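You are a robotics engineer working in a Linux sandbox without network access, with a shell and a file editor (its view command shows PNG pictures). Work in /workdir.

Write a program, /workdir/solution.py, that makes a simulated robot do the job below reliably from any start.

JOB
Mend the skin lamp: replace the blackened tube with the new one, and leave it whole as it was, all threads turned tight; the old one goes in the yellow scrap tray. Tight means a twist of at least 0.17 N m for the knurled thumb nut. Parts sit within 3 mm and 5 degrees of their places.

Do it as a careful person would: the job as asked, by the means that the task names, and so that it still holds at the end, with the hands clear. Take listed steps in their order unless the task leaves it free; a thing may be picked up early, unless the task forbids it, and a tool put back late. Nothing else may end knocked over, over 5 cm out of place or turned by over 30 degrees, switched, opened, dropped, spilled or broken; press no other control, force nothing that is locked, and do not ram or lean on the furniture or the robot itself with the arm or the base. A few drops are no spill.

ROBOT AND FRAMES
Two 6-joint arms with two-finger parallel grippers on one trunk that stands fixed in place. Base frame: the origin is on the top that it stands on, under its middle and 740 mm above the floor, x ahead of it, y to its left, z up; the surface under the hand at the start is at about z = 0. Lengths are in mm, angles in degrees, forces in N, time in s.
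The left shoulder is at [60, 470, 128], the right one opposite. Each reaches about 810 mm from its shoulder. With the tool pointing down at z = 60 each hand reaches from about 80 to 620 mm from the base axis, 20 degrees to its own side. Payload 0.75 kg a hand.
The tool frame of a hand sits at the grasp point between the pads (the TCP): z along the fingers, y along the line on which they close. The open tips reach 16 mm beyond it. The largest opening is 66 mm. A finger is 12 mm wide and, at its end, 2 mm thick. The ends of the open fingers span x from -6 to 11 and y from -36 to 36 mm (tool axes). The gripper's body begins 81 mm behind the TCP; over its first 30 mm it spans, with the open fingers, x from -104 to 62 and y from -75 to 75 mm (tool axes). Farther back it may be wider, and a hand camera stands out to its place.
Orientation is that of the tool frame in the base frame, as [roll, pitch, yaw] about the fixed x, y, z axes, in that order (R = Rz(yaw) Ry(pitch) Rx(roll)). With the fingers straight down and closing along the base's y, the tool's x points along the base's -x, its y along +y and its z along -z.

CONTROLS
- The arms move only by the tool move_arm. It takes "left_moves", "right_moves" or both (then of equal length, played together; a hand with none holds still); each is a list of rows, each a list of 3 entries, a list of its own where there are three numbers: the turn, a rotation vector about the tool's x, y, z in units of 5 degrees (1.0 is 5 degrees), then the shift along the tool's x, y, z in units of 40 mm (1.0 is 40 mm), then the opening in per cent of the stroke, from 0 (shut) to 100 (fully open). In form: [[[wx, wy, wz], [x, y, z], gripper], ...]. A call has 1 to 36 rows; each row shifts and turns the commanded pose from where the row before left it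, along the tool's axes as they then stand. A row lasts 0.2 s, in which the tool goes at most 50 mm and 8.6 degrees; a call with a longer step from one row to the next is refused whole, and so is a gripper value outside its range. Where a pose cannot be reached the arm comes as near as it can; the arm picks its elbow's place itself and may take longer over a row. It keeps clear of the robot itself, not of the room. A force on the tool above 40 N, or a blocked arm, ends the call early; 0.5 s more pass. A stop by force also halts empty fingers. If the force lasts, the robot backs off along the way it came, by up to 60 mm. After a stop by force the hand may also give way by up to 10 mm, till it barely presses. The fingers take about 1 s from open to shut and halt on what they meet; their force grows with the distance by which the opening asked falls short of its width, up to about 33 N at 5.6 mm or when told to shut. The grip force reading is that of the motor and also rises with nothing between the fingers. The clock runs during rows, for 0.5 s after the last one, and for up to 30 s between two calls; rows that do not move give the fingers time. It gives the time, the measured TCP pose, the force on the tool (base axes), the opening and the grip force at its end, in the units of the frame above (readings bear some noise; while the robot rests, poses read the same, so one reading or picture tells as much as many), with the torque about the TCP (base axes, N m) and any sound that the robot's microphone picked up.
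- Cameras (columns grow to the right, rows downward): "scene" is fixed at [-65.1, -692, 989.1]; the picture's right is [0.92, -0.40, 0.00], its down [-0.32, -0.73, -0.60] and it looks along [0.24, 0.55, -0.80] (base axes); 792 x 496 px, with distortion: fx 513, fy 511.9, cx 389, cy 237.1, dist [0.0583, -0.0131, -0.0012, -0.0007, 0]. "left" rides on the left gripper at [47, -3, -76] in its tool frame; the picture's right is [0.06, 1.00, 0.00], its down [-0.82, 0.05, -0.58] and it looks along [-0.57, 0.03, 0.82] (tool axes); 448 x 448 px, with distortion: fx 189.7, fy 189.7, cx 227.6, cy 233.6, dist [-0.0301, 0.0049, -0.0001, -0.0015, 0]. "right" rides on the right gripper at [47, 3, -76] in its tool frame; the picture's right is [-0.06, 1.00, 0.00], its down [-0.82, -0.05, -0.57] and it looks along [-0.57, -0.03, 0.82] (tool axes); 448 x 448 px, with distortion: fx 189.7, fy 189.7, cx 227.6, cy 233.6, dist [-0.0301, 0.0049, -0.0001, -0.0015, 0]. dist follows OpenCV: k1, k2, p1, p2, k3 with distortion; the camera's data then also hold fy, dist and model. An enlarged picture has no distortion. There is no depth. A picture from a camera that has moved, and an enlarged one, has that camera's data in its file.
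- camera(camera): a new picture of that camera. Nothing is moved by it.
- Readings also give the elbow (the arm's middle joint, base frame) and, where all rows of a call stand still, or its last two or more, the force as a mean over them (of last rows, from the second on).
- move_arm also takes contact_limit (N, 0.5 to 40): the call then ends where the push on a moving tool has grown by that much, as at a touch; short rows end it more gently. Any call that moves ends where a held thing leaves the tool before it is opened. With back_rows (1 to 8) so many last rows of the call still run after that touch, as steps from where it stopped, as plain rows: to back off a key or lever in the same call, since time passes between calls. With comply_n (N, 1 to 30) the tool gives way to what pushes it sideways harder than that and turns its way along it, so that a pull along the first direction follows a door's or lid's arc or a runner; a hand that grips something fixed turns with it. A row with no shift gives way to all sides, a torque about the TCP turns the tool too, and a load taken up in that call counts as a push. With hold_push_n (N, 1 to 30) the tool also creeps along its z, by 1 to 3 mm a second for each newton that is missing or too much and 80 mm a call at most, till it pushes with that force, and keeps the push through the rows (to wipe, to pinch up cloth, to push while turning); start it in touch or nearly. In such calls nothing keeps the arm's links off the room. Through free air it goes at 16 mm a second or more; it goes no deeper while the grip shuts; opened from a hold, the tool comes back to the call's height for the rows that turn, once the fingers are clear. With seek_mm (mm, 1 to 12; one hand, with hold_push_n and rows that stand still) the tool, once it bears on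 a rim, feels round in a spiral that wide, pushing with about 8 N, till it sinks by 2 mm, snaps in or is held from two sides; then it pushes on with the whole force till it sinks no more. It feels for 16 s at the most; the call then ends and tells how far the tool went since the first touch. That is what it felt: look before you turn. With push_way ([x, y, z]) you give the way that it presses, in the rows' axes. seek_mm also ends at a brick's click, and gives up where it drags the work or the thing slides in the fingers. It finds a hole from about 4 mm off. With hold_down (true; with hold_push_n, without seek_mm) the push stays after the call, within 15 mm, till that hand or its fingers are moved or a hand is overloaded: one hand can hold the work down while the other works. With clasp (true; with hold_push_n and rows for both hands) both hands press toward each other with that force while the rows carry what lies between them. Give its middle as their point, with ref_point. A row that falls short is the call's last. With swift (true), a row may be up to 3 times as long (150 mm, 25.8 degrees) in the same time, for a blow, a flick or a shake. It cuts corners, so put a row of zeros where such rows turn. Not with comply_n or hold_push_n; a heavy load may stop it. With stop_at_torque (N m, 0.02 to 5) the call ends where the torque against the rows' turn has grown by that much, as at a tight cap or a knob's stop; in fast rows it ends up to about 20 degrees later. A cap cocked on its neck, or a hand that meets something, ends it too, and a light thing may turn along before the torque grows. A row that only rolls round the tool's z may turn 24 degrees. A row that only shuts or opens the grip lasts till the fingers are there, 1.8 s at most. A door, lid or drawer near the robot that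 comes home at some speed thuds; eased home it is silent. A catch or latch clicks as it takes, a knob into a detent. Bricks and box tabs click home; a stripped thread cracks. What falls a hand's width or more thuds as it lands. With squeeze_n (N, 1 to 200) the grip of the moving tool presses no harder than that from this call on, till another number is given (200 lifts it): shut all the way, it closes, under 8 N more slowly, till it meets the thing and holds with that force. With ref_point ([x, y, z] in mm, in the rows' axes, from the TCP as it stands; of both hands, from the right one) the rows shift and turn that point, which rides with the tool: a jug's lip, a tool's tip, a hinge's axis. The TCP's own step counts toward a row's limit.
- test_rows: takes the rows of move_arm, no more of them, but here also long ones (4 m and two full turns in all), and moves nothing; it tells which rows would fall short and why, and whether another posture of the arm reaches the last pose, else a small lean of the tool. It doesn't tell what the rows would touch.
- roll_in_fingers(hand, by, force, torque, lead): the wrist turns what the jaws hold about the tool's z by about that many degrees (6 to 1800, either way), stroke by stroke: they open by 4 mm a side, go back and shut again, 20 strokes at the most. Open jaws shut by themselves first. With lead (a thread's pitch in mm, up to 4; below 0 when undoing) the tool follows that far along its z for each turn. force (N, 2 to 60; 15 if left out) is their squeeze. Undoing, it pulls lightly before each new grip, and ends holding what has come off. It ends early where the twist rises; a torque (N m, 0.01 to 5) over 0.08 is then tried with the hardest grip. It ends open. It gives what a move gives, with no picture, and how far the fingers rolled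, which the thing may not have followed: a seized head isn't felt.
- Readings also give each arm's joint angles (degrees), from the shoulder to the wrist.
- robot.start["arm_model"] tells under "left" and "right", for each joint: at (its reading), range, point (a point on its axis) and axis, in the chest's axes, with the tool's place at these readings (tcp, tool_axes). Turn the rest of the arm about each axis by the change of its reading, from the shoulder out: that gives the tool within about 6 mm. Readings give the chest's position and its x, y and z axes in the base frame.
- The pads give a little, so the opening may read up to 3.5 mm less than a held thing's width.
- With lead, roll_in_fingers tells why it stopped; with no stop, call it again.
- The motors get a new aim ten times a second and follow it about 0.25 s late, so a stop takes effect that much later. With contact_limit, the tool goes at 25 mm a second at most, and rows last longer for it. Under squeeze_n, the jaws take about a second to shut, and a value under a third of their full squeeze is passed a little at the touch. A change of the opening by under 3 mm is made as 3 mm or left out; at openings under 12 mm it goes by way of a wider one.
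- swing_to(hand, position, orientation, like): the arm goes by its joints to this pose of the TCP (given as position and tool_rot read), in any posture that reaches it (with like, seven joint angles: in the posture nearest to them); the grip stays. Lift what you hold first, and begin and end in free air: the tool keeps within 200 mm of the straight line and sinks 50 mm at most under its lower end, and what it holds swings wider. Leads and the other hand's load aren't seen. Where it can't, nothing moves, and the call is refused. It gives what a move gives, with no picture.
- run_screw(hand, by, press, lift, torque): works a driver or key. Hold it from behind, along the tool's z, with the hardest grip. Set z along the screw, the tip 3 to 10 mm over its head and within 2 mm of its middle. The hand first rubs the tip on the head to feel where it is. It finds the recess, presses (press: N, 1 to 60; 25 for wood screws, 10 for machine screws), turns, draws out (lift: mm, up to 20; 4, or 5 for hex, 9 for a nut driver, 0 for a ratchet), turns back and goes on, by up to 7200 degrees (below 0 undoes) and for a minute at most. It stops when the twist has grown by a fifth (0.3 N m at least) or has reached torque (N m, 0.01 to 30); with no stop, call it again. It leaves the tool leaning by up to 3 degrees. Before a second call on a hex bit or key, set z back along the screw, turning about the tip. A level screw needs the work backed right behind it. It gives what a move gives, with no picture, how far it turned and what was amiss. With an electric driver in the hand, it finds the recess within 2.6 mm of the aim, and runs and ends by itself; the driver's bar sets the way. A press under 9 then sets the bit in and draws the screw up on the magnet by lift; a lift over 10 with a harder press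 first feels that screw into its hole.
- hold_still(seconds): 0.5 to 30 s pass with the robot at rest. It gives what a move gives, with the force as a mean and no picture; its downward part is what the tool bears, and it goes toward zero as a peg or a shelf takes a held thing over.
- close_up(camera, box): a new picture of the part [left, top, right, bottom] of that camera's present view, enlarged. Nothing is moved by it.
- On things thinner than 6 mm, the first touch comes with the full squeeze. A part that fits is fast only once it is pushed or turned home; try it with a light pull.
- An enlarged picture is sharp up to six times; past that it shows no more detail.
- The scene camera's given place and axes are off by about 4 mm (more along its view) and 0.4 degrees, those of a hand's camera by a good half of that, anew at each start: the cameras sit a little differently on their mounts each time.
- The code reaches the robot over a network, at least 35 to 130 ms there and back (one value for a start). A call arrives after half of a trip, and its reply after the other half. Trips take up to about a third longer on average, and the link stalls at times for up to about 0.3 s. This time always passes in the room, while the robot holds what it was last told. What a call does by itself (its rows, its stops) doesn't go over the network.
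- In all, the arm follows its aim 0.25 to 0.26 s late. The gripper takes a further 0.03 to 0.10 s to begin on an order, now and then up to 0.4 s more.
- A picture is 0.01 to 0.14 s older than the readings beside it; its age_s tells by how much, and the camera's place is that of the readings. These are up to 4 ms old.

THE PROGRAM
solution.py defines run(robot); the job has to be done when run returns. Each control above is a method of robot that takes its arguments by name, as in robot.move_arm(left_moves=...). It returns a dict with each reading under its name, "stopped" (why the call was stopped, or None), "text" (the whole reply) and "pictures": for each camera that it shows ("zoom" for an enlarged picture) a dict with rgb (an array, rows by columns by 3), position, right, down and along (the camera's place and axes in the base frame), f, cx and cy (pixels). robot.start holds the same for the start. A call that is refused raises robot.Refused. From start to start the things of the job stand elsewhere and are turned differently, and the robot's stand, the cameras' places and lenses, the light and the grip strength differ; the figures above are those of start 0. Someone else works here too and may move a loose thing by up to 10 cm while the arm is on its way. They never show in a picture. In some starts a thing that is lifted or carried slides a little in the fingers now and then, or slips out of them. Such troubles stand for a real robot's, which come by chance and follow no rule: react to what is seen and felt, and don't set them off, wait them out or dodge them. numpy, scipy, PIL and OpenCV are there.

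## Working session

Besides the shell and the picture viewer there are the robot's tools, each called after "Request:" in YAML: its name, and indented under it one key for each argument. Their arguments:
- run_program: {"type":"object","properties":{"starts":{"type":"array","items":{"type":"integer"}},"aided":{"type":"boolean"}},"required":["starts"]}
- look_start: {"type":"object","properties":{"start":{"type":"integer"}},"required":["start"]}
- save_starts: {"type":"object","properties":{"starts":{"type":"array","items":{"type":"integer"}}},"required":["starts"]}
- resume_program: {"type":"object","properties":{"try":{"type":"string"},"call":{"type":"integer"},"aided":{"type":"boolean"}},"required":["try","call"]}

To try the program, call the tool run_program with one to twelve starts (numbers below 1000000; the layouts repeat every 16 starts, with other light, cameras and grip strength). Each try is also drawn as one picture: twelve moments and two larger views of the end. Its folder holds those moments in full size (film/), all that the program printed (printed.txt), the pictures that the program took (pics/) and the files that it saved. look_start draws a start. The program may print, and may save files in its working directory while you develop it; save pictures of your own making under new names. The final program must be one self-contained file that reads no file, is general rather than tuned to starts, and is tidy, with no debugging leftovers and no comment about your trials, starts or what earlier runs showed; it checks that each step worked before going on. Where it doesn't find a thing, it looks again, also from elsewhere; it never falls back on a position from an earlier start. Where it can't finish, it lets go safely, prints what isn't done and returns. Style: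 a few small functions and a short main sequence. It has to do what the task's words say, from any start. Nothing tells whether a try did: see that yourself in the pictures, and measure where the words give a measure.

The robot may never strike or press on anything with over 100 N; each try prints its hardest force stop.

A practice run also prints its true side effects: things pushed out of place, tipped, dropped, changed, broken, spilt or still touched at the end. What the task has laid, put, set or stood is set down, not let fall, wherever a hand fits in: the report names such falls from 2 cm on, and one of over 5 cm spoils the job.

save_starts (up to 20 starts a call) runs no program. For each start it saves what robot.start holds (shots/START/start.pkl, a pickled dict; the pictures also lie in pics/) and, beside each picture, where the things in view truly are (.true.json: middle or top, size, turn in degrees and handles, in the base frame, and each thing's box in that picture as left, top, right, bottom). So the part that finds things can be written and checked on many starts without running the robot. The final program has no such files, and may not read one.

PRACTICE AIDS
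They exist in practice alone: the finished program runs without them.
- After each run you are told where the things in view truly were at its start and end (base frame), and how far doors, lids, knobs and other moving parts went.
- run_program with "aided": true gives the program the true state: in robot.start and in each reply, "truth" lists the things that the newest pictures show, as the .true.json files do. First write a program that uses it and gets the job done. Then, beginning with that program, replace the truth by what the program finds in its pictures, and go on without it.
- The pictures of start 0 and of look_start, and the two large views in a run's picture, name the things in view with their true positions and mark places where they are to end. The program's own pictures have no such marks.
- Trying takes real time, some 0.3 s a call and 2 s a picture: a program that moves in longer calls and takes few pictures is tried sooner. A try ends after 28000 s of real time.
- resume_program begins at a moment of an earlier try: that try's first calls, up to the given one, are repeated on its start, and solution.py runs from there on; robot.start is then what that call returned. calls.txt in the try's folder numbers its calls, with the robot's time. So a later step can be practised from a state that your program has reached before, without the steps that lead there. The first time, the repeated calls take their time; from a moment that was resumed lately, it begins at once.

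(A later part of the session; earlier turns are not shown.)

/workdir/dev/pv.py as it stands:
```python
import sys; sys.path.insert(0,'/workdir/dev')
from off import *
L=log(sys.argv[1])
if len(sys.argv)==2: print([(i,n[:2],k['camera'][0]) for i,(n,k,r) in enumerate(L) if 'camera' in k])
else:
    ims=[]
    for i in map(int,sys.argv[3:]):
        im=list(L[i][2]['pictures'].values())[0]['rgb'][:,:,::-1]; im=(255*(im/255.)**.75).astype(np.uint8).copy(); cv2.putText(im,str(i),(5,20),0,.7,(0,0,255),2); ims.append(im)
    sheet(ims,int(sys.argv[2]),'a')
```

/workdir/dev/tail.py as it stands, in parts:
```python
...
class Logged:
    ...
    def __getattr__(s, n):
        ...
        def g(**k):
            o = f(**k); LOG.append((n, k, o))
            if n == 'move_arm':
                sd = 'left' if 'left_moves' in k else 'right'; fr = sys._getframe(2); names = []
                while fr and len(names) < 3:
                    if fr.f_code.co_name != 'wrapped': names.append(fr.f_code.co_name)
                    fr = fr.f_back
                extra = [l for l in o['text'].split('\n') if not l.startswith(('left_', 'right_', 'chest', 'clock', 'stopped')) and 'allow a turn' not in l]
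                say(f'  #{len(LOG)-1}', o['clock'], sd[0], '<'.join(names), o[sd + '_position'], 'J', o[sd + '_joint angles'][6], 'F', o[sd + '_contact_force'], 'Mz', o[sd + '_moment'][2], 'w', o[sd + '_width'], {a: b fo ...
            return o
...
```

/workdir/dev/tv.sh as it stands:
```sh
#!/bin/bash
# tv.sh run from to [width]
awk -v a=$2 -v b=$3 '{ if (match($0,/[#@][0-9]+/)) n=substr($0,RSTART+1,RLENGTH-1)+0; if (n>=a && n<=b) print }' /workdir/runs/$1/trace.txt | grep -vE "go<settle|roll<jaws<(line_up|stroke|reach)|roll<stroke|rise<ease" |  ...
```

```bash
cd /workdir && sed -i "s/startswith(('left_', 'right_', 'chest', 'clock', 'stopped'))/startswith(('left_', 'right_', 'chest', 'clock', 'stop'))/" dev/tail.py; dev/tv.sh 023_start23 88 122 210 | grep -v look_down; echo; grep -E "nut 170 \[|nut (20|130)|!!" runs/023_start22/trace.txt | sed -E "s/\.0([],)])/\1/g; s/, /,/g" | cut -c1-140 | tail -24; python dev/pv.py 023_start25
```

```text
 @89 nut 170 [203,4.6,42.6,-0,0.2,90] [(35,0.44),(3,0.04)] [([223,-1,8],-77,180),([135,-219,53],-91,0)]
 @89 lying nut 170 None [(0,0.21),(0,0.19)] [([223,-1,8],-77,180),([135,-219,53],-91,0)]
 @89 nut 170 [214.5,1,1.3,0.1,-0,90] [(46,0.57),(23,0.29)] [([223,-1,8],-77,180),([135,-219,53],-91,0)]
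#91 r go<travel<line_up [218.1,4.9,99.6] J -1.8 F [0.1,4.2,2.7] w 66.0 
 @92 nut 20 [215.7,3.1,4.6,-0,0,71.8] [(52,0.65),(20,0.25)] [([223,-1,8],-77,180),([135,-219,53],-91,0)]
 @97 nut 20 [217,5.3,-1,-0.1,0,71.8] [(44,0.55),(25,0.31)] [([223,-1,8],-77,180),([135,-219,53],-91,0)]
 @102 nut 20 [216.9,6.1,-2.4,-0.1,0,71.8] [(47,0.59),(25,0.31)] [([223,-1,8],-77,180),([135,-219,53],-91,0)]
 @106 nut 20 [216.9,6.2,-2.5,-0.1,-0,71.8] [(47,0.59),(27,0.34)] [([223,-1,8],-77,180),([135,-219,53],-91,0)]
 lined nut [-0.23 0.14 -0.62 -0.25 0.06 0.11] tilt [-2.26 2.51 0. ] sag 4.9 
#107 r roll<jaws<is_upside_down [217.6,9.1,45.2] J -2.0 F [-1.4,-1.8,3.1] w 19.1 
#108 r go<lower<is_upside_down [217.7,8.4,32.3] J -1.9 F [-2.2,-4.9,-1] w 19.1 row 9 T 
#109 r go<lower<is_upside_down [217.1,7.2,32.6] J -1.9 F [-1.4,-2.3,-0.9] w 19.1 row 3 T 
#110 r go<lower<is_upside_down [217.1,6.9,32.3] J -1.9 F [-2.7,-6.6,-0.4] w 19.1 row 3 T 
 short 4.0 [-0.73 -2.16 3.98 -0.72 0.21 -0.11]
#111 r roll<jaws<is_upside_down [217,6.9,32.3] J -2.0 F [-1.5,-4.3,-0.3] w 13.9 
#112 r roll<jaws<release [218.4,7.7,32.3] J -2.0 F [-1.8,-3,1] w 23.9 
#113 r go<rise<release [216.7,5,61] J -1.6 F [1.2,2.8,-6.2] w 23.9 
 @117 nut 20 [216.2,7.4,-1.8,-0,-0.1,71.8] [(46,0.57),(17,0.21)] [([223,0,8],-84,180),([135,-219,53],-91,0)]
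 lined nut [ 0.04 -0.55 0.88 0.37 -0.3 -0.16] tilt [-2.26 2.51 0. ] sag 4.9 
#119 r go<lower<reach [218.7,11,21.6] J -1.9 F [1.5,1.1,3.6] w 38.0 
 short -0.4 [ 1.54 0.75 -0.42 0.05 0.02 -0.27]
#120 r roll<jaws<grip [218.7,11.2,21.1] J -1.9 F [0.9,1.9,4.6] w 23.8 
#121 r go<travel<set_down [295.2,-687.1,90.7] J -6.0 F [-5.6,5.9,-1.8] w 23.8 
#122 r go<travel<set_down [299.5,-735.9,89] J -3.4 F [-5.4,6.1,-1.2] w 23.8 

  @248 nut 130 None [(23,0.29),(22,0.28)] [([66,9,8],121,0),([311,-144,12],-86,90)]
!! TROUBLE ("the nut isn't where it was",) #248
  @256 nut 170 [416.6,-176.7,43.5,-0,0.1,90] [(38,0.47),(22,0.28)] [([66,9,8],121,0),([311,-144,12],-86,90)]
  @256 lying nut 170 [313.9,-145,45,0,0,97.9] [(0,0.31),(0,0.25)] [([66,9,8],121,0),([311,-144,12],-86,90)]
  @256 lying nut 170 [320.4,-145.5,0,0,0,98] [(0,0.34),(0,0.22)] [([66,9,8],121,0),([311,-144,12],-86,90)]
  @259 lying nut 20 [321.4,-150.5,0,0,0,94.2] [(0,0.36),(0,0.14)] [([66,9,8],121,0),([311,-144,12],-86,90)]
  @262 lying nut 20 [320.9,-154,0,0,0,93] [(0,0.25),(0,0.15)] [([66,9,8],121,0),([311,-144,12],-86,90)]
  @264 lying nut 20 None [(0,0.23),(0,0.1)] [([66,9,8],121,0),([311,-144,12],-86,90)]
  @264 lying nut 130 None [(0,0.23),(0,0.1)] [([66,9,8],121,0),([311,-144,12],-86,90)]
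!! TROUBLE ("the lying nut isn't where it was",) #264
  @272 nut 170 [416.3,-176,44.5,0,0,90] [(31,0.39),(30,0.38)] [([66,9,8],121,0),([311,-144,12],-86,90)]
  @272 lying nut 170 [313.4,-144.5,45,0,0,96.7] [(0,0.31),(0,0.24)] [([66,9,8],121,0),([311,-144,12],-86,90)]
  @272 nut 170 [439.6,-173.1,0.3,0,-0.1,90] [(39,0.49),(35,0.44)] [([66,9,8],121,0),([311,-144,12],-86,90)]
  @275 nut 20 [447.3,-187.5,-1,-0,0,38] [(35,0.44),(33,0.41)] [([66,9,8],121,0),([311,-144,12],-86,90)]
  @280 nut 20 None [(14,0.17),(7,0.09)] [([66,9,8],121,0),([311,-144,12],-86,90)]
  @280 nut 130 [519.7,-158.2,-5.2,-0.2,0.1,38] [(43,0.54),(40,0.5)] [([66,9,8],121,0),([311,-144,12],-86,90)]
  @282 nut 20 None [(28,0.35),(28,0.35)] [([66,9,8],121,0),([311,-144,12],-86,90)]
  @282 nut 130 None [(26,0.33),(17,0.21)] [([66,9,8],121,0),([311,-144,12],-86,90)]
!! TROUBLE ("the nut isn't where it was",) #282
  @296 nut 170 [253.9,-315,44.2,0,-0.1,90] [(35,0.44),(31,0.39)] [([66,9,8],121,0),([311,-144,12],-86,90)]
  @296 nut 170 [307.7,-153.1,-0.7,0,0,90] [(36,0.5),(35,0.44)] [([66,9,8],121,0),([311,-144,12],-86,90)]
  @299 nut 20 None [(25,0.31),(20,0.25)] [([66,9,8],121,0),([311,-144,12],-86,90)]
  @299 nut 130 None [(20,0.25),(17,0.21)] [([66,9,8],121,0),([311,-144,12],-86,90)]
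!! TROUBLE ("the nut isn't where it was",) #299
[(3, 'cl', 'l'), (7, 'cl', 'r'), (10, 'ca', 'r'), (13, 'ca', 'r'), (15, 'ca', 'r'), (16, 'ca', 'r'), (18, 'ca', 'r'), (21, 'ca', 'r'), (25, 'ca', 'r'), (26, 'ca', 'r'), (77, 'ca', 'r'), (84, 'ca', 'r'), (87, 'ca', 'r'), (90, 'ca', 'r'), (93, 'ca', 'r'), (96, 'ca', 'r'), (99, 'ca', 'r'), (102, 'ca', 'r'), (105, 'ca', 'r'), (108, 'ca', 'r'), (111, 'ca', 'r'), (113, 'ca', 'r'), (116, 'ca', 'r'), (119, 'ca', 'r'), (120, 'ca', 'r'), (169, 'ca', 'r'), (176, 'ca', 'r'), (178, 'ca', 'r'), (180, 'ca', 'r'), (182, 'ca', 'r'), (184, 'ca', 'r'), (186, 'ca', 'r'), (188, 'ca', 'r'), (190, 'ca', 'r'), (192, 'ca', 'r'), (194, 'ca', 'r')]
```

```bash
cd /workdir && cat src/a_vision.py
```

```text
"""Mend the skin lamp: nuts off, cover off, change the blackened tube, cover on, nuts tight.

Things are found by fitting models of their edges to the pictures. The hands lie some way
off their readings, so each one is lined up by its own camera just above its goal.
Poses are 4 x 4 matrices, in mm and degrees. The lamp's frame lies on the table under the
middle of the cover, with x along the tubes; the cover shares it while it is in place.
"""
from collections import namedtuple
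from contextlib import suppress
from functools import lru_cache
from itertools import product

import cv2
import numpy as np
from numpy.linalg import inv, norm
from scipy.ndimage import gaussian_filter
from scipy.spatial.transform import Rotation

X, Y, Z = np.eye(3)


# ---------------------------------------------------------------- geometry

def rot(*vector):
    return Rotation.from_rotvec(vector, degrees=True).as_matrix()


def rotvec(R):
    return Rotation.from_matrix(R[:3, :3]).as_rotvec(degrees=True)


def frame(R, place=(0, 0, 0)):
    T = np.eye(4)
    T[:3, :3], T[:3, 3] = R[:3, :3], place
    return T


def shift(*way):
    return frame(np.eye(3), way)


def apply(T, points):
    return np.asarray(points, float) @ T[:3, :3].T + T[:3, 3]


def unit(v):
    return v / (norm(v, axis=-1, keepdims=True) + 1e-12)


def wrap(angle, period=360):
    return (angle + period / 2) % period - period / 2


def bearing(v):
    return np.degrees(np.arctan2(v[1], v[0]))


def gap(A, B):
    """The shift and the turn that take pose B to pose A."""
    return np.r_[A[:3, 3] - B[:3, 3], rotvec(A @ inv(B))]


def nudge(T, change):
    return frame(rot(*change[3:]) @ T[:3, :3], T[:3, 3] + change[:3])


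def level(T, height):
    return frame(rot(0, 0, bearing(T[:3, 0])), (T[0, 3], T[1, 3], height))


def down(heading, place=(0, 0, 0), lean=0):
    """A tool pose with the fingers down, the camera facing the heading, the wrist leaning back."""
    return frame(rot(0, 0, heading) @ np.diag([-1., 1, -1]) @ rot(0, -lean, 0), place)


def corners(low, high):
    return np.array(list(product(*zip(low, high))), float)


# ---------------------------------------------------------------- edge models
# A model gives the edges that show from an eye. Across an edge the named map of the picture,
# times gain, falls from inside to outside; on mirroring metal it may go either way.

Edges = namedtuple('Edges', 'points along outward map gain either', defaults=[False])


def outline(boxes, step=3):
    """Points and normals on the straight sides of boxes (x, y, half x, half y, corner)."""
    rows = []
    for (x, y, hx, hy, corner), side in product(boxes, (1, -1)):
        xs, ys = (np.linspace(corner - h, h - corner, int(2 * (h - corner) / step) + 2) for h in (hx, hy))
        rows += [(x + t, y + side * hy, 0, side) for t in xs] + [(x + side * hx, y + t, side, 0) for t in ys]
    return np.array(rows, float)


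def silhouette(shape, bottom, top, eye, behind=()):
    """The edges of an upright prism, but for those hidden behind the given blocks."""
    outward = np.c_[shape[:, 2:], np.zeros(len(shape))]
    facing = ((eye[:2] - shape[:, :2]) * shape[:, 2:]).sum(1) > 0
    points = np.c_[shape[:, :2], np.where(facing, bottom, top)]
    for block in behind:
        cuts = (np.array(block)[:, None] - points) / (eye - points + 1e-9)
        free = np.maximum(cuts.min(0).max(1), 0) >= cuts.max(0).min(1)
        points, outward = points[free], outward[free]
    return points, np.cross(outward, Z), outward


def ring(radius, height, count):
    outward = np.array([rot(0, 0, 360 * i / count) @ X for i in range(count)])
    return radius * outward + height * Z, np.cross(outward, Z), outward


RIM, INNER_RIM = outline([(0, 0, 100, 76, 10)]), outline([(0, 0, 97, 73, 10)])
HOOD, LENS, TRAY = outline([(0, 0, 50, 24, 7)]), outline([(0, 0, 47, 21, 2)], 2), outline([(0, 0, 95, 45, 10)])
WINDOWS = outline([(x, y, 19.5, 12.75, 2) for x in (-43, 0, 43) for y in (-50, 50)]) * [1, 1, -1, -1]
CRADLES = outline([(x, y, 10.6, 12, 1.5) for x in (-69, 69) for y in (-50, 50)], 1.5)


def cover_edges(eye):
    hood = [((-51, -25, 45.1), (51, 25, 66))]
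    return [Edges(*silhouette(RIM, 22, 45, eye, hood), 'purple', 1),
            Edges(*silhouette(WINDOWS, 42, 45, eye, hood), 'purple', 1),
            Edges(*silhouette(HOOD, 45, 65, eye), 'purple', -1)]


def lens_edges(eye):
    return [Edges(*silhouette(LENS, 14, 14, eye), 'light', -2.5)]


def body_edges(eye):
    tubes = [((-74, y - 8, 22), (74, y + 8, 35.9)) for y in (-50, 50)]
    closed_sides = CRADLES[CRADLES[:, 0] * CRADLES[:, 2] >= 0]
    return lens_edges(eye) + [Edges(*silhouette(closed_sides, 14, 36.5, eye, tubes), 'light', -1),
                              Edges(*silhouette(RIM, 22, 22, eye), 'light', 3),
                              Edges(*silhouette(INNER_RIM, 22, 22, eye), 'light', -3)]


def tray_edges(eye):
    return [Edges(*silhouette(TRAY, 2, 28, eye), 'warm', 3)]


def nut_edges(eye):
    return [Edges(*ring(radius, 16, 40), 'light', 4, True) for radius in (3.35, 11.95)]


def tube_edges(eye):
    """The sides of the glass and its borders with the caps; the tube lies along x."""
    toward, rim = unit(eye * [0, 1, 1]), np.arccos(8 / max(norm(eye[1:]), 9))
    angles = rim * np.r_[np.repeat([1, -1], 40), np.tile(np.linspace(-.7, .7, 12), 2)]
    sides, ends = np.split(np.outer(np.cos(angles), toward) + np.outer(np.sin(angles), np.cross(X, toward)), [80])
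    axis, axial = np.outer(np.tile(np.linspace(-57, 57, 40), 2), X), np.outer(np.repeat([1, -1], 12), X)
    return [Edges(axis + 8 * sides, np.tile(X, (80, 1)), sides, 'light', 4),
            Edges(59 * axial + 8 * ends, np.cross(X, ends), axial, 'light', 4)]


def old_tube_edges(eye):
    return [edges._replace(either=True) for edges in tube_edges(eye)]


def finger_edges(opening):
    heel, toe, outer = np.array([(-2.1, 0, 16), (7.9, 0, 16), (7.9, 1.43, 16)])
    lines = ((heel, (-14.28, 4, -40), 20, (-1, -1, 0)), (toe, heel - toe, 10, (0, -1, 1)),
             (outer, (6.06, 12.6, -30), 20, (1, 0, 0)))
    rows = [np.array([start + np.array(run) * (i + 1) / (count + 1) + opening / 2 * Y, run, out]) * [1, side, 1]
            for side in (1, -1) for start, run, count, out in lines for i in range(count)]
    points, along, outward = np.array(rows).transpose(1, 0, 2)
    return [Edges(points, unit(along), outward, 'light', -1.5)]


# ---------------------------------------------------------------- vision

class View:
    """A picture, its colour maps, the camera's pose and the pixels that aren't to be used."""

    def __init__(self, picture):
        self.rgb = cv2.GaussianBlur(picture['rgb'].astype(np.float32), (0, 0), .7)
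        axes = np.array([picture['right'], picture['down'], picture['along']]).T
        self.pose = frame(Rotation.from_matrix(axes).as_matrix(), picture['position'])
        self.focus = np.array([picture['f'], picture.get('fy', picture['f'])])
        self.centre = np.array([picture['cx'], picture['cy']]) - .5
        self.distortion = picture.get('dist', [0] * 5)
        r, g, b = cv2.split(self.rgb)
        warm = (g - b) / (g + b + 12)
        self.maps = dict(light=np.log((r + g + b) / 3 + 15), warm=warm, purple=np.clip(-10 * warm - .5, 0, 1))
        self.blind = np.ones(r.shape, np.uint8)
        self.blind[4:-4, 4:-4] = 0

    def pixels(self, points):
        x, y, z = np.moveaxis(apply(inv(self.pose), points), -1, 0)
        x, y = x / np.maximum(z, 1), y / np.maximum(z, 1)
        k1, k2, p1, p2, _ = self.distortion
        r = np.minimum(x * x + y * y, 4)
        bend = 1 + k1 * r + k2 * r * r + 2 * np.clip(p1 * y + p2 * x, -.01, .01)
        return np.stack([x * bend + p2 * r, y * bend + p1 * r], -1) * self.focus + self.centre

    def hide(self, points):
        cv2.fillConvexPoly(self.blind, cv2.convexHull(np.clip(self.pixels(points), -9999, 9999).astype(np.int32)), 1)


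def sample(image, pixels):
    grid = np.clip(pixels, -9999, 9999).astype(np.float32).reshape(len(pixels), -1, 2)
    values = cv2.remap(image, grid[..., 0], grid[..., 1], cv2.INTER_LINEAR, borderMode=cv2.BORDER_REPLICATE)
    return values.reshape(pixels.shape[:-1] + image.shape[2:])


def plane(middle, cells, cell, height):
    x, y = np.mgrid[-cells:cells + 1, -cells:cells + 1] * cell
    return np.dstack([middle[0] + x, middle[1] + y, np.full(x.shape, height)])


def match_edges(view, pose, edges, reach):
    """For each model point: the nearby edge's pixel and normal, if it is found, if it is in view."""
    at, ahead, out = (view.pixels(apply(pose, edges.points + .1 * d)) for d in (0, edges.along, edges.outward))
    normal = unit((ahead - at)[:, ::-1] * [1, -1])
    normal *= np.sign(((out - at) * normal).sum(1))[:, None]
    shown = sample(view.blind, at) == 0
    offsets = np.arange(-reach - 2, reach + 2.1, .5)
    line = edges.gain * sample(view.maps[edges.map], at[:, None] + normal[:, None] * offsets[:, None])
    fall, offsets = (line[:, :-8] + line[:, 2:-6] - line[:, 6:-2] - line[:, 8:]) / 2, offsets[4:-4]
    fall, each = abs(fall) if edges.either else fall, np.arange(len(at))
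    best = (fall * (1 - .5 * (offsets / reach) ** 2)).argmax(1)
    at, found = at + normal * offsets[best, None], shown & (fall[each, best] > .4)
    # The steepest change of colour gives the edge to a fraction of a pixel.
    offsets = np.arange(-3.5, 3.6, .5)
    colour = sample(view.rgb, at[:, None] + normal[:, None] * offsets[:, None])
    slope = ((colour[:, 3:] - colour[:, :-3]) * unit(colour[:, -3] - colour[:, 2])[:, None]).sum(2)
    peak = slope[:, 1:-1].argmax(1) + 1
    a, b, c = (slope[each, peak + i] for i in (-1, 0, 1))
    at = at + normal * (offsets[peak] + .75 + .5 * np.clip((a - c) / (2 * (a - 2 * b + c) - 1e-6), -1, 1))[:, None]
    return at, normal, found & (b >= a) & (b >= c) & (sample(view.blind, at) == 0), shown


Fit = namedtuple('Fit', 'pose count share')


def fit(view, model, guess, slack):
    """Pull a model onto the picture; slack tells how far off each of the guess's six values may be."""
    pose, stiffness = guess, 1 / np.square(slack, dtype=float)
    for reach in (12, 6, 3, 2, 2):
        groups = [edges for edges in model(apply(inv(pose), view.pose[:3, 3])) if len(edges.points)]
        at, normal, found, shown = map(np.concatenate, zip(*[match_edges(view, pose, e, reach) for e in groups]))
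        points, at, normal = np.concatenate([e.points for e in groups])[found], at[found], normal[found]
        for scale in np.maximum(reach / np.arange(1, 6), .5):
            placed = apply(pose, points)
            pixels = view.pixels(placed)
            miss = ((at - pixels) * normal).sum(1)
            slope = np.stack([((view.pixels(placed + .01 * d) - pixels) * normal).sum(1) / .01 for d in (X, Y, Z)], 1)
            slope = np.c_[slope, np.radians(np.cross(placed - pose[:3, 3], slope))]
            weighted = slope.T * .5 / (scale + miss ** 2 / scale) ** 2
            pose = nudge(pose, np.linalg.solve(weighted @ slope + np.diag(stiffness),
                                               weighted @ miss - stiffness * gap(pose, guess)))
    count = (abs(miss) < .8).sum()
    return Fit(pose, count, count / max(shown.sum(), 1))


def search(view, model, guess, radius, turns, cell, count=4):
    """The poses, shifted and turned on the table from the guess, that lie best on edges."""
    cell = max(cell, .7 * norm(guess[:3, 3] - view.pose[:3, 3]) / view.focus[0])
    size = max(norm(edges.points, axis=1).max() for edges in model(1000 * Z))
    span, margin = int(radius / cell), int(size / cell) + 2

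    @lru_cache(None)
    def field(name, gain, either, height):
        pixels = view.pixels(plane(guess[:3, 3], span + margin, cell, height))
        flat = cv2.GaussianBlur(-3 * gain * sample(view.maps[name], pixels), (0, 0), .6)
        fall = np.gradient(flat, axis=0) + 1j * np.gradient(flat, axis=1)
        usable = cv2.dilate(sample(view.blind, pixels), None) == 0
        return ((usable * fall / np.hypot(abs(fall), .6)) ** (1 + either)).astype(np.complex64)

    poses, scores = [nudge(guess, np.r_[0, 0, 0, 0, 0, turn]) for turn in turns], []
    for pose in poses:
        groups, score = model(apply(inv(pose), view.pose[:3, 3])), 0
        skip = 1 + sum(len(edges.points) for edges in groups) // 200 * 2
        for edges in groups:
            for point, out in zip(edges.points[::skip] @ pose[:3, :3].T, edges.outward[::skip] @ pose[:3, :3].T):
                i, j = margin + np.round(point[:2] / cell).astype(int)
                near = field(*edges[3:], pose[2, 3] + 4 * round(point[2] / 4))[i:i + 2 * span + 1, j:j + 2 * span + 1]
                score = score + (near * complex(out[0], -out[1]) ** (1 + edges.either)).real
        scores.append(score)
    scores, found, apart = np.array(scores), [], 1 + margin // 6
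    for _ in range(count):
        turn, i, j = np.unravel_index(scores.argmax(), scores.shape)
        found.append(shift((i - span) * cell, (j - span) * cell, 0) @ poses[turn])
        scores[:, max(i - apart, 0):i + apart + 1, max(j - apart, 0):j + apart + 1] = -np.inf
    return found


def stripes(view, points):
    """How much each point of a half-millimetre grid looks like a knurl's short stripes, and their bearing."""
    pixels = view.pixels(points)
    light = gaussian_filter(sample(view.maps['light'], pixels), 1)
    fall = np.gradient(light, axis=0) + 1j * np.gradient(light, axis=1)
    fall *= (cv2.dilate(sample(view.blind, pixels), np.ones((9, 9))) == 0) / np.hypot(abs(fall), .03)
    balance = 1 - abs(gaussian_filter(fall, 7)) / (gaussian_filter(abs(fall), 7) + 1e-6)
    grain = gaussian_filter(fall ** 2, 7) * balance
    angle = np.angle(-grain) / 2
    cells, beyond = np.indices(grain.shape).T, 34 * np.dstack([np.sin(angle), np.cos(angle)])
    score = abs(grain) - np.maximum(sample(abs(grain), cells + beyond), sample(abs(grain), cells - beyond))
    return score - gaussian_filter(abs(sample(view.maps['warm'], pixels)), 7), np.degrees(angle)
```

```bash
cd /workdir && cat src/b_hand.py
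```

```text
class Thing:
    """Something to be found, with the least fit that counts as a find and its last known pose."""

    def __init__(self, name, model, count, share, height=0, slack=(20, 20, 8, 4, 4, 5)):
        self.name, self.model, self.count, self.share = name, model, count, share
        self.height, self.slack = height, slack
        self.pose, self.twins, self.is_level, self.is_lost = None, [], False, True

    def fits(self, view, guess, radius, turn):
        starts = search(view, self.model, guess, radius, np.arange(-turn, turn + 1, 5), 2 + radius // 150)
        return [fit(view, self.model, start, self.slack) for start in [guess] + starts]

    def locate(self, view, guess, radius, turn=0):
        """The thing's pose near the guess, or None; the places of its twins don't count."""
        fits = [f for f in self.fits(view, guess, radius, turn) if f.count >= self.count and f.share >= self.share
                and all(norm(f.pose[:2, 3] - twin[:2]) > 25 for twin in self.twins)]
        return max(fits, key=lambda f: f.count).pose if fits else None


class Nut(Thing):
    """A nut that stands on its boss or on its head."""

    def __init__(self):
        super().__init__('nut', nut_edges, 30, .35, slack=(5, 5, 5, 1, 1, .1))

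    def fits(self, view, guess, radius, turn):
        for start in [guess] + search(view, self.model, guess, radius, [0], .5):
            found = fit(view, self.model, start, self.slack)
            top = view.pixels(apply(found.pose, ring(8, 16, 20)[0]))
            if np.median(abs(sample(view.maps['warm'], top))) < .12:
                yield found


class LyingNut(Thing):
    """A nut on its side, with its axis along x; it is known by its knurl."""

    def __init__(self):
        super().__init__('lying nut', None, .24, .24)

    def fits(self, view, guess, radius, turn):
        points = plane(guess[:3, 3], 2 * radius + 40, .5, guess[2, 3] + 22)
        points, score, angle = (grid[40:-40, 40:-40] for grid in (points, *stripes(view, points)))
        for _ in range(4):
            best, heading = np.unravel_index(score.argmax(), score.shape), bearing(guess[:3, 0])
            pose = frame(rot(0, 0, heading + wrap(angle[best] - heading, 180)), points[best] - 22 * Z)
            yield Fit(pose, score[best], score[best])
            score[norm(points - points[best], axis=2) < 15] = -1


# ---------------------------------------------------------------- hands

class Trouble(Exception):
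    """What keeps a step from going on."""


OPEN, LOOKOUT_HEIGHT = 66, 320
# Places to look for things, ahead of an arm's foot and inward from it.
LOOKOUTS = (110, 310), (240, 0), (240, 250), (200, -250), (380, -100), (200, 420), (140, 140), (100, 490)


class Hand:
    """One arm. Its pose is the reading, mended by the tilt and the sag that its camera has shown."""

    def __init__(self, robot, side, readings):
        self.robot, self.side, self.readings = robot, side, readings
        self.arm = robot.start['arm_model'][side]
        self.shoulder = np.array(self.arm['point'][1]) + readings['chest position']
        self.foot = self.shoulder[:2]
        self.tilt, self.sag, self.opening = np.zeros(3), 0, OPEN
        self.eye = inv(self.pose) @ View(robot.start['pictures'][side]).pose
        self.load, self.held, self.heard = None, np.eye(4), ''

    def read(self, name):
        return np.array(self.readings[f'{self.side}_{name}'], float)

    def read_pose(self):
        return frame(Rotation.from_euler('xyz', self.read('tool_rot'), degrees=True).as_matrix(), self.read('position'))

    def azimuth(self, pose):
        return bearing(pose[:2, 3] - self.foot)

    def wrist(self, pose):
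        """The angle of the last joint in a pose that points down."""
        return wrap(self.azimuth(pose) - bearing(pose[:3, 1]) + 90)

    def error(self, pose):
        return np.r_[0, 0, -self.sag, rot(0, 0, self.azimuth(pose)) @ self.tilt]

    @property
    def pose(self):
        return nudge(self.read_pose(), self.error(self.read_pose()))

    def is_at(self, goal, tolerance):
        miss = gap(goal, self.pose)
        return norm(miss[:2]) < tolerance and abs(miss[2]) < 4 and norm(miss[3:]) < 1.2 * tolerance

    def within_reach(self, pose):
        """The pose, brought down as far as the arm's length demands."""
        x, y, z = apply(pose, (0, 0, -200)) - self.shoulder
        ceiling = np.sqrt(max(590 ** 2 - x * x - y * y, 170 ** 2))
        return shift(0, 0, min(ceiling - z, 0)) @ pose

    def jacobian(self):
        chain, columns = shift(*self.readings['chest position']), []
        for j in (0, 1, 3, 4, 5, 6):
            axis, point = chain[:3, :3] @ self.arm['axis'][j], apply(chain, self.arm['point'][j])
            columns.append(np.r_[np.radians(np.cross(axis, self.read('position') - point)), axis])
            turn = rot(*axis * (self.read('joint angles')[j] - self.arm['at'][j]))
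            chain = frame(turn, point - turn @ point) @ chain
        return np.array(columns).T

    # Moving

    def play(self, steps, **options):
        """Run (turn, shift) steps in the tool's axes; tells whether one of the options stopped them."""
        rows = [[(turn / 5).tolist(), (way / 40).tolist(), 100 * self.opening / OPEN] for turn, way in steps]
        for first in range(0, len(rows), 36):
            reply = self.robot.move_arm(**{self.side + '_moves': rows[first:first + 36]}, **options)
            self.readings.update(reply)
            self.heard += ''.join(line for line in reply['text'].splitlines() if line.startswith('heard'))
            if self.load and self.read('width') < 8:
                thing, self.load = self.load, None
                thing.pose, thing.is_lost = self.pose @ self.held, True
                raise Trouble(f'the {thing.name} slipped out of the fingers')
            if 'out of reach' in reply['text'] or reply['stopped'] and not options:
                raise Trouble(reply['stopped'] or f"the {self.side} arm can't get there")
            if reply['stopped']:
                return True
        return False

    def go(self, *path, step=30, **options):
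        now, steps = self.read_pose(), []
        for goal in path:
            change = gap(nudge(goal, -self.error(goal)), now)
            count = 1 + int(max(norm(change[:3]) / step, norm(change[3:]) / 8))
            for _ in range(count):
                steps.append((change[3:] @ now[:3, :3] / count, change[:3] @ now[:3, :3] / count))
                now = nudge(now, change / count)
        return self.play(steps, **options)

    def rise(self, height, step=10):
        self.go(shift(0, 0, height) @ self.pose, step=step)

    def roll(self, angle, deeper=0, step=24, **options):
        count = 1 + int(abs(angle) / step)
        return self.play([(angle / count * Z, deeper / count * Z)] * count, **options)

    def push(self, force, **options):
        self.play([(0 * Z, 0 * Z)] * 8, hold_push_n=force, **options)

    def ease(self):
        """Take a push off, so that the hand doesn't plunge when it lets go."""
        for _ in range(12):
            if self.read('contact_force')[2] > 5:
                self.rise(2.5)

    def travel(self, goal, height=100):
        """Go up, then across to above the goal, keeping off the arm's foot and within the wrist's range."""
        start, end = (shift(0, 0, max(height - T[2, 3], 0)) @ T for T in (self.pose, goal))
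        start[2, 3] = max(start[2, 3], end[2, 3])
        turn = self.azimuth(end) - self.azimuth(start) - self.wrist(end) + self.wrist(start)
        lean, way = rotvec(end @ inv(frame(rot(0, 0, turn)) @ start)), (end - start)[:2, 3]
        path = [start] * 3
        for part in np.linspace(0, 1, 2 + int(max(norm(way) / 24, (abs(turn) + norm(lean)) / 7))):
            out = start[:2, 3] + part * way - self.foot
            place = np.r_[self.foot + unit(out) * max(norm(out), 185), start[2, 3]]
            path.append(frame(rot(*part * lean) @ rot(0, 0, part * turn) @ start[:3, :3], place))
        self.go(*map(self.within_reach, path + [path[-1], end]))

    def settle(self, goal, tolerance):
        """Come to rest at the goal with every joint arriving from the same side, past its friction."""
        for _ in range(4):
            joints = self.jacobian()
            up = np.linalg.solve(joints, [0, 0, 12, 0, 0, 0])
            side = np.sign(up)
            side[[0, 3, 5]] = 1, -np.sign(joints[:3, 0] @ joints[:3, 3]), 1
            detour = joints @ (side * np.maximum(abs(up), 1.4))
            self.go(*[nudge(goal, detour * part) for part in (1, 1, .7, .4, .2, .07, 0)])
            if self.is_at(goal, tolerance):
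                return

    def lower(self, goal, beyond=12):
        """Feel the way down to the goal and beyond it; tells how far above it the hand came to bear."""
        shorts = [np.inf, self.pose[2, 3] - goal[2, 3]]
        for _ in range(8):
            self.go(shift(0, 0, -beyond) @ goal, step=2.5, contact_limit=6)
            shorts.append(self.pose[2, 3] - goal[2, 3])
            if shorts[-1] < 2 or shorts[-3] - shorts[-1] < 1:
                break
        return shorts[-1]

    # Gripping

    def jaws(self, opening):
        self.opening, self.load, self.held = opening, None, np.eye(4)
        self.roll(0)

    def grip(self, width):
        self.jaws(0)
        if not width - 4.5 < self.read('width') < width + 3:
            raise Trouble(f'the fingers shut to {self.read("width")} mm instead of {width} mm')

    def take(self, thing, width):
        self.grip(width)
        self.load, self.held = thing, inv(self.pose) @ thing.pose

    def release(self):
        self.ease()
        if self.load:
            self.load.pose = self.pose @ self.held
        self.jaws(min(max(self.opening, 1.2 * float(self.read('width')) + 7), OPEN))
        self.rise(40, step=5)

    # Seeing

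    def view(self, box=None):
        """A picture, or an enlarged part of it, with the fingers hidden."""
        view = View(self.robot.close_up(camera=self.side, box=box)['pictures']['zoom'] if box
                    else self.robot.camera(camera=self.side)['pictures'][self.side])
        view.pose = self.pose @ self.eye
        finger = np.r_[corners((-3, -1.5, 17), (9.5, 3, 17)), corners((-34, 7, -70), (27, 38, -70))]
        for side in (1, -1):
            view.hide(apply(self.pose, (finger + self.read('width') / 2 * Y) * [1, side, 1]))
        return view

    def calibrate(self):
        """Find where the camera sits on its mount from how it sees the fingers."""
        self.jaws(40)
        view = View(self.robot.close_up(camera=self.side, box=[130, 110, 330, 310])['pictures']['zoom'])
        view.pose = self.eye
        fingers = fit(view, lambda eye: finger_edges(self.read('width')), np.eye(4), (2, 2, 2, .15, .15, .15))
        if fingers.share > .5:
            self.eye = inv(fingers.pose) @ self.eye
        self.jaws(OPEN)

    def note(self, thing, pose):
        """Keep the pose that was seen; a thing that is known to stand level shows the hand's own error."""
        if thing.is_level:
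            seen = inv(self.pose) @ pose
            self.tilt += rot(0, 0, -self.azimuth(self.pose)) @ np.degrees(np.cross(pose[:3, 2], Z))
            self.sag += (self.pose @ seen)[2, 3]
            pose = level(self.pose @ seen, 0)
        thing.pose, thing.is_lost = pose, False

    def sight(self, thing):
        """See afresh where the thing is, and how the load sits in the fingers."""
        view = self.view()
        if self.load:
            pose = self.load.locate(view, self.pose @ self.held, 10)
            self.held = self.held if pose is None else inv(self.pose) @ pose
        for radius, turn in ((20, 5), (130, 90)):
            pose = thing.locate(view, thing.pose, radius, turn)
            if pose is not None:
                self.note(thing, pose)
                return view
        thing.is_lost = True
        raise Trouble(f"the {thing.name} isn't where it was")

    def look_down(self, place, box=None):
        if not self.load:
            self.opening = OPEN
        self.travel(down(0, (*place[:2], LOOKOUT_HEIGHT)))
        return self.view(box)

    def lookouts(self, thing):
        """The places to look down on: where the thing was last, then all over the arm's reach."""
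        places = [self.foot + (ahead, -inward * np.sign(self.foot[1])) for ahead, inward in LOOKOUTS]
        return places if thing.pose is None else [thing.pose[:2, 3]] + places

    def find(self, thing):
        for place in self.lookouts(thing):
            view = self.look_down(place)
            for height in (thing.height, thing.height + 25):
                pose = thing.locate(view, frame(rot(0, 0, 90), (*place, height)), 300, 90)
                if pose is not None:
                    return self.note(thing, pose)
        raise Trouble(f"the {thing.name} can't be found")

    def line_up(self, thing, offset, hover, tolerance=1, height=100):
        """Hover over the pose that puts the load, or the bare tool, at this offset on the thing; give that pose."""
        if thing.is_lost:
            self.find(thing)
        if not self.load:
            self.jaws(OPEN)
        for tries in range(10):
            aim = shift(0, 0, hover) @ thing.pose @ offset @ inv(self.held)
            miss = gap(aim, self.pose)
            if tries and self.is_at(aim, tolerance * max(1, tries / 4)):
                return shift(0, 0, -hover) @ aim
            if norm(miss[:2]) > 25 or norm(miss[3:]) > 20:
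                self.travel(aim, height)
            else:
                self.settle(aim, .7 * tolerance)
            self.sight(thing)
        raise Trouble(f"the hand doesn't come to rest over the {thing.name}")

    def reach(self, goal, opening, beyond=0):
        self.jaws(opening)
        if self.lower(goal, beyond) > 4.5:
            raise Trouble('something is in the way of the fingers')

    def set_down(self, pose, height=100):
        goal = pose @ inv(self.held)
        self.travel(goal, height)
        self.go(shift(0, 0, 30) @ goal, step=15)
        self.lower(goal)
        self.release()

    def back_off(self):
        if self.pose[2, 3] < 130:
            self.rise(40, step=5) if self.load else self.release()

    def stand_back(self):
        self.travel(down(0, (*self.foot + (240, 0), LOOKOUT_HEIGHT)))
```

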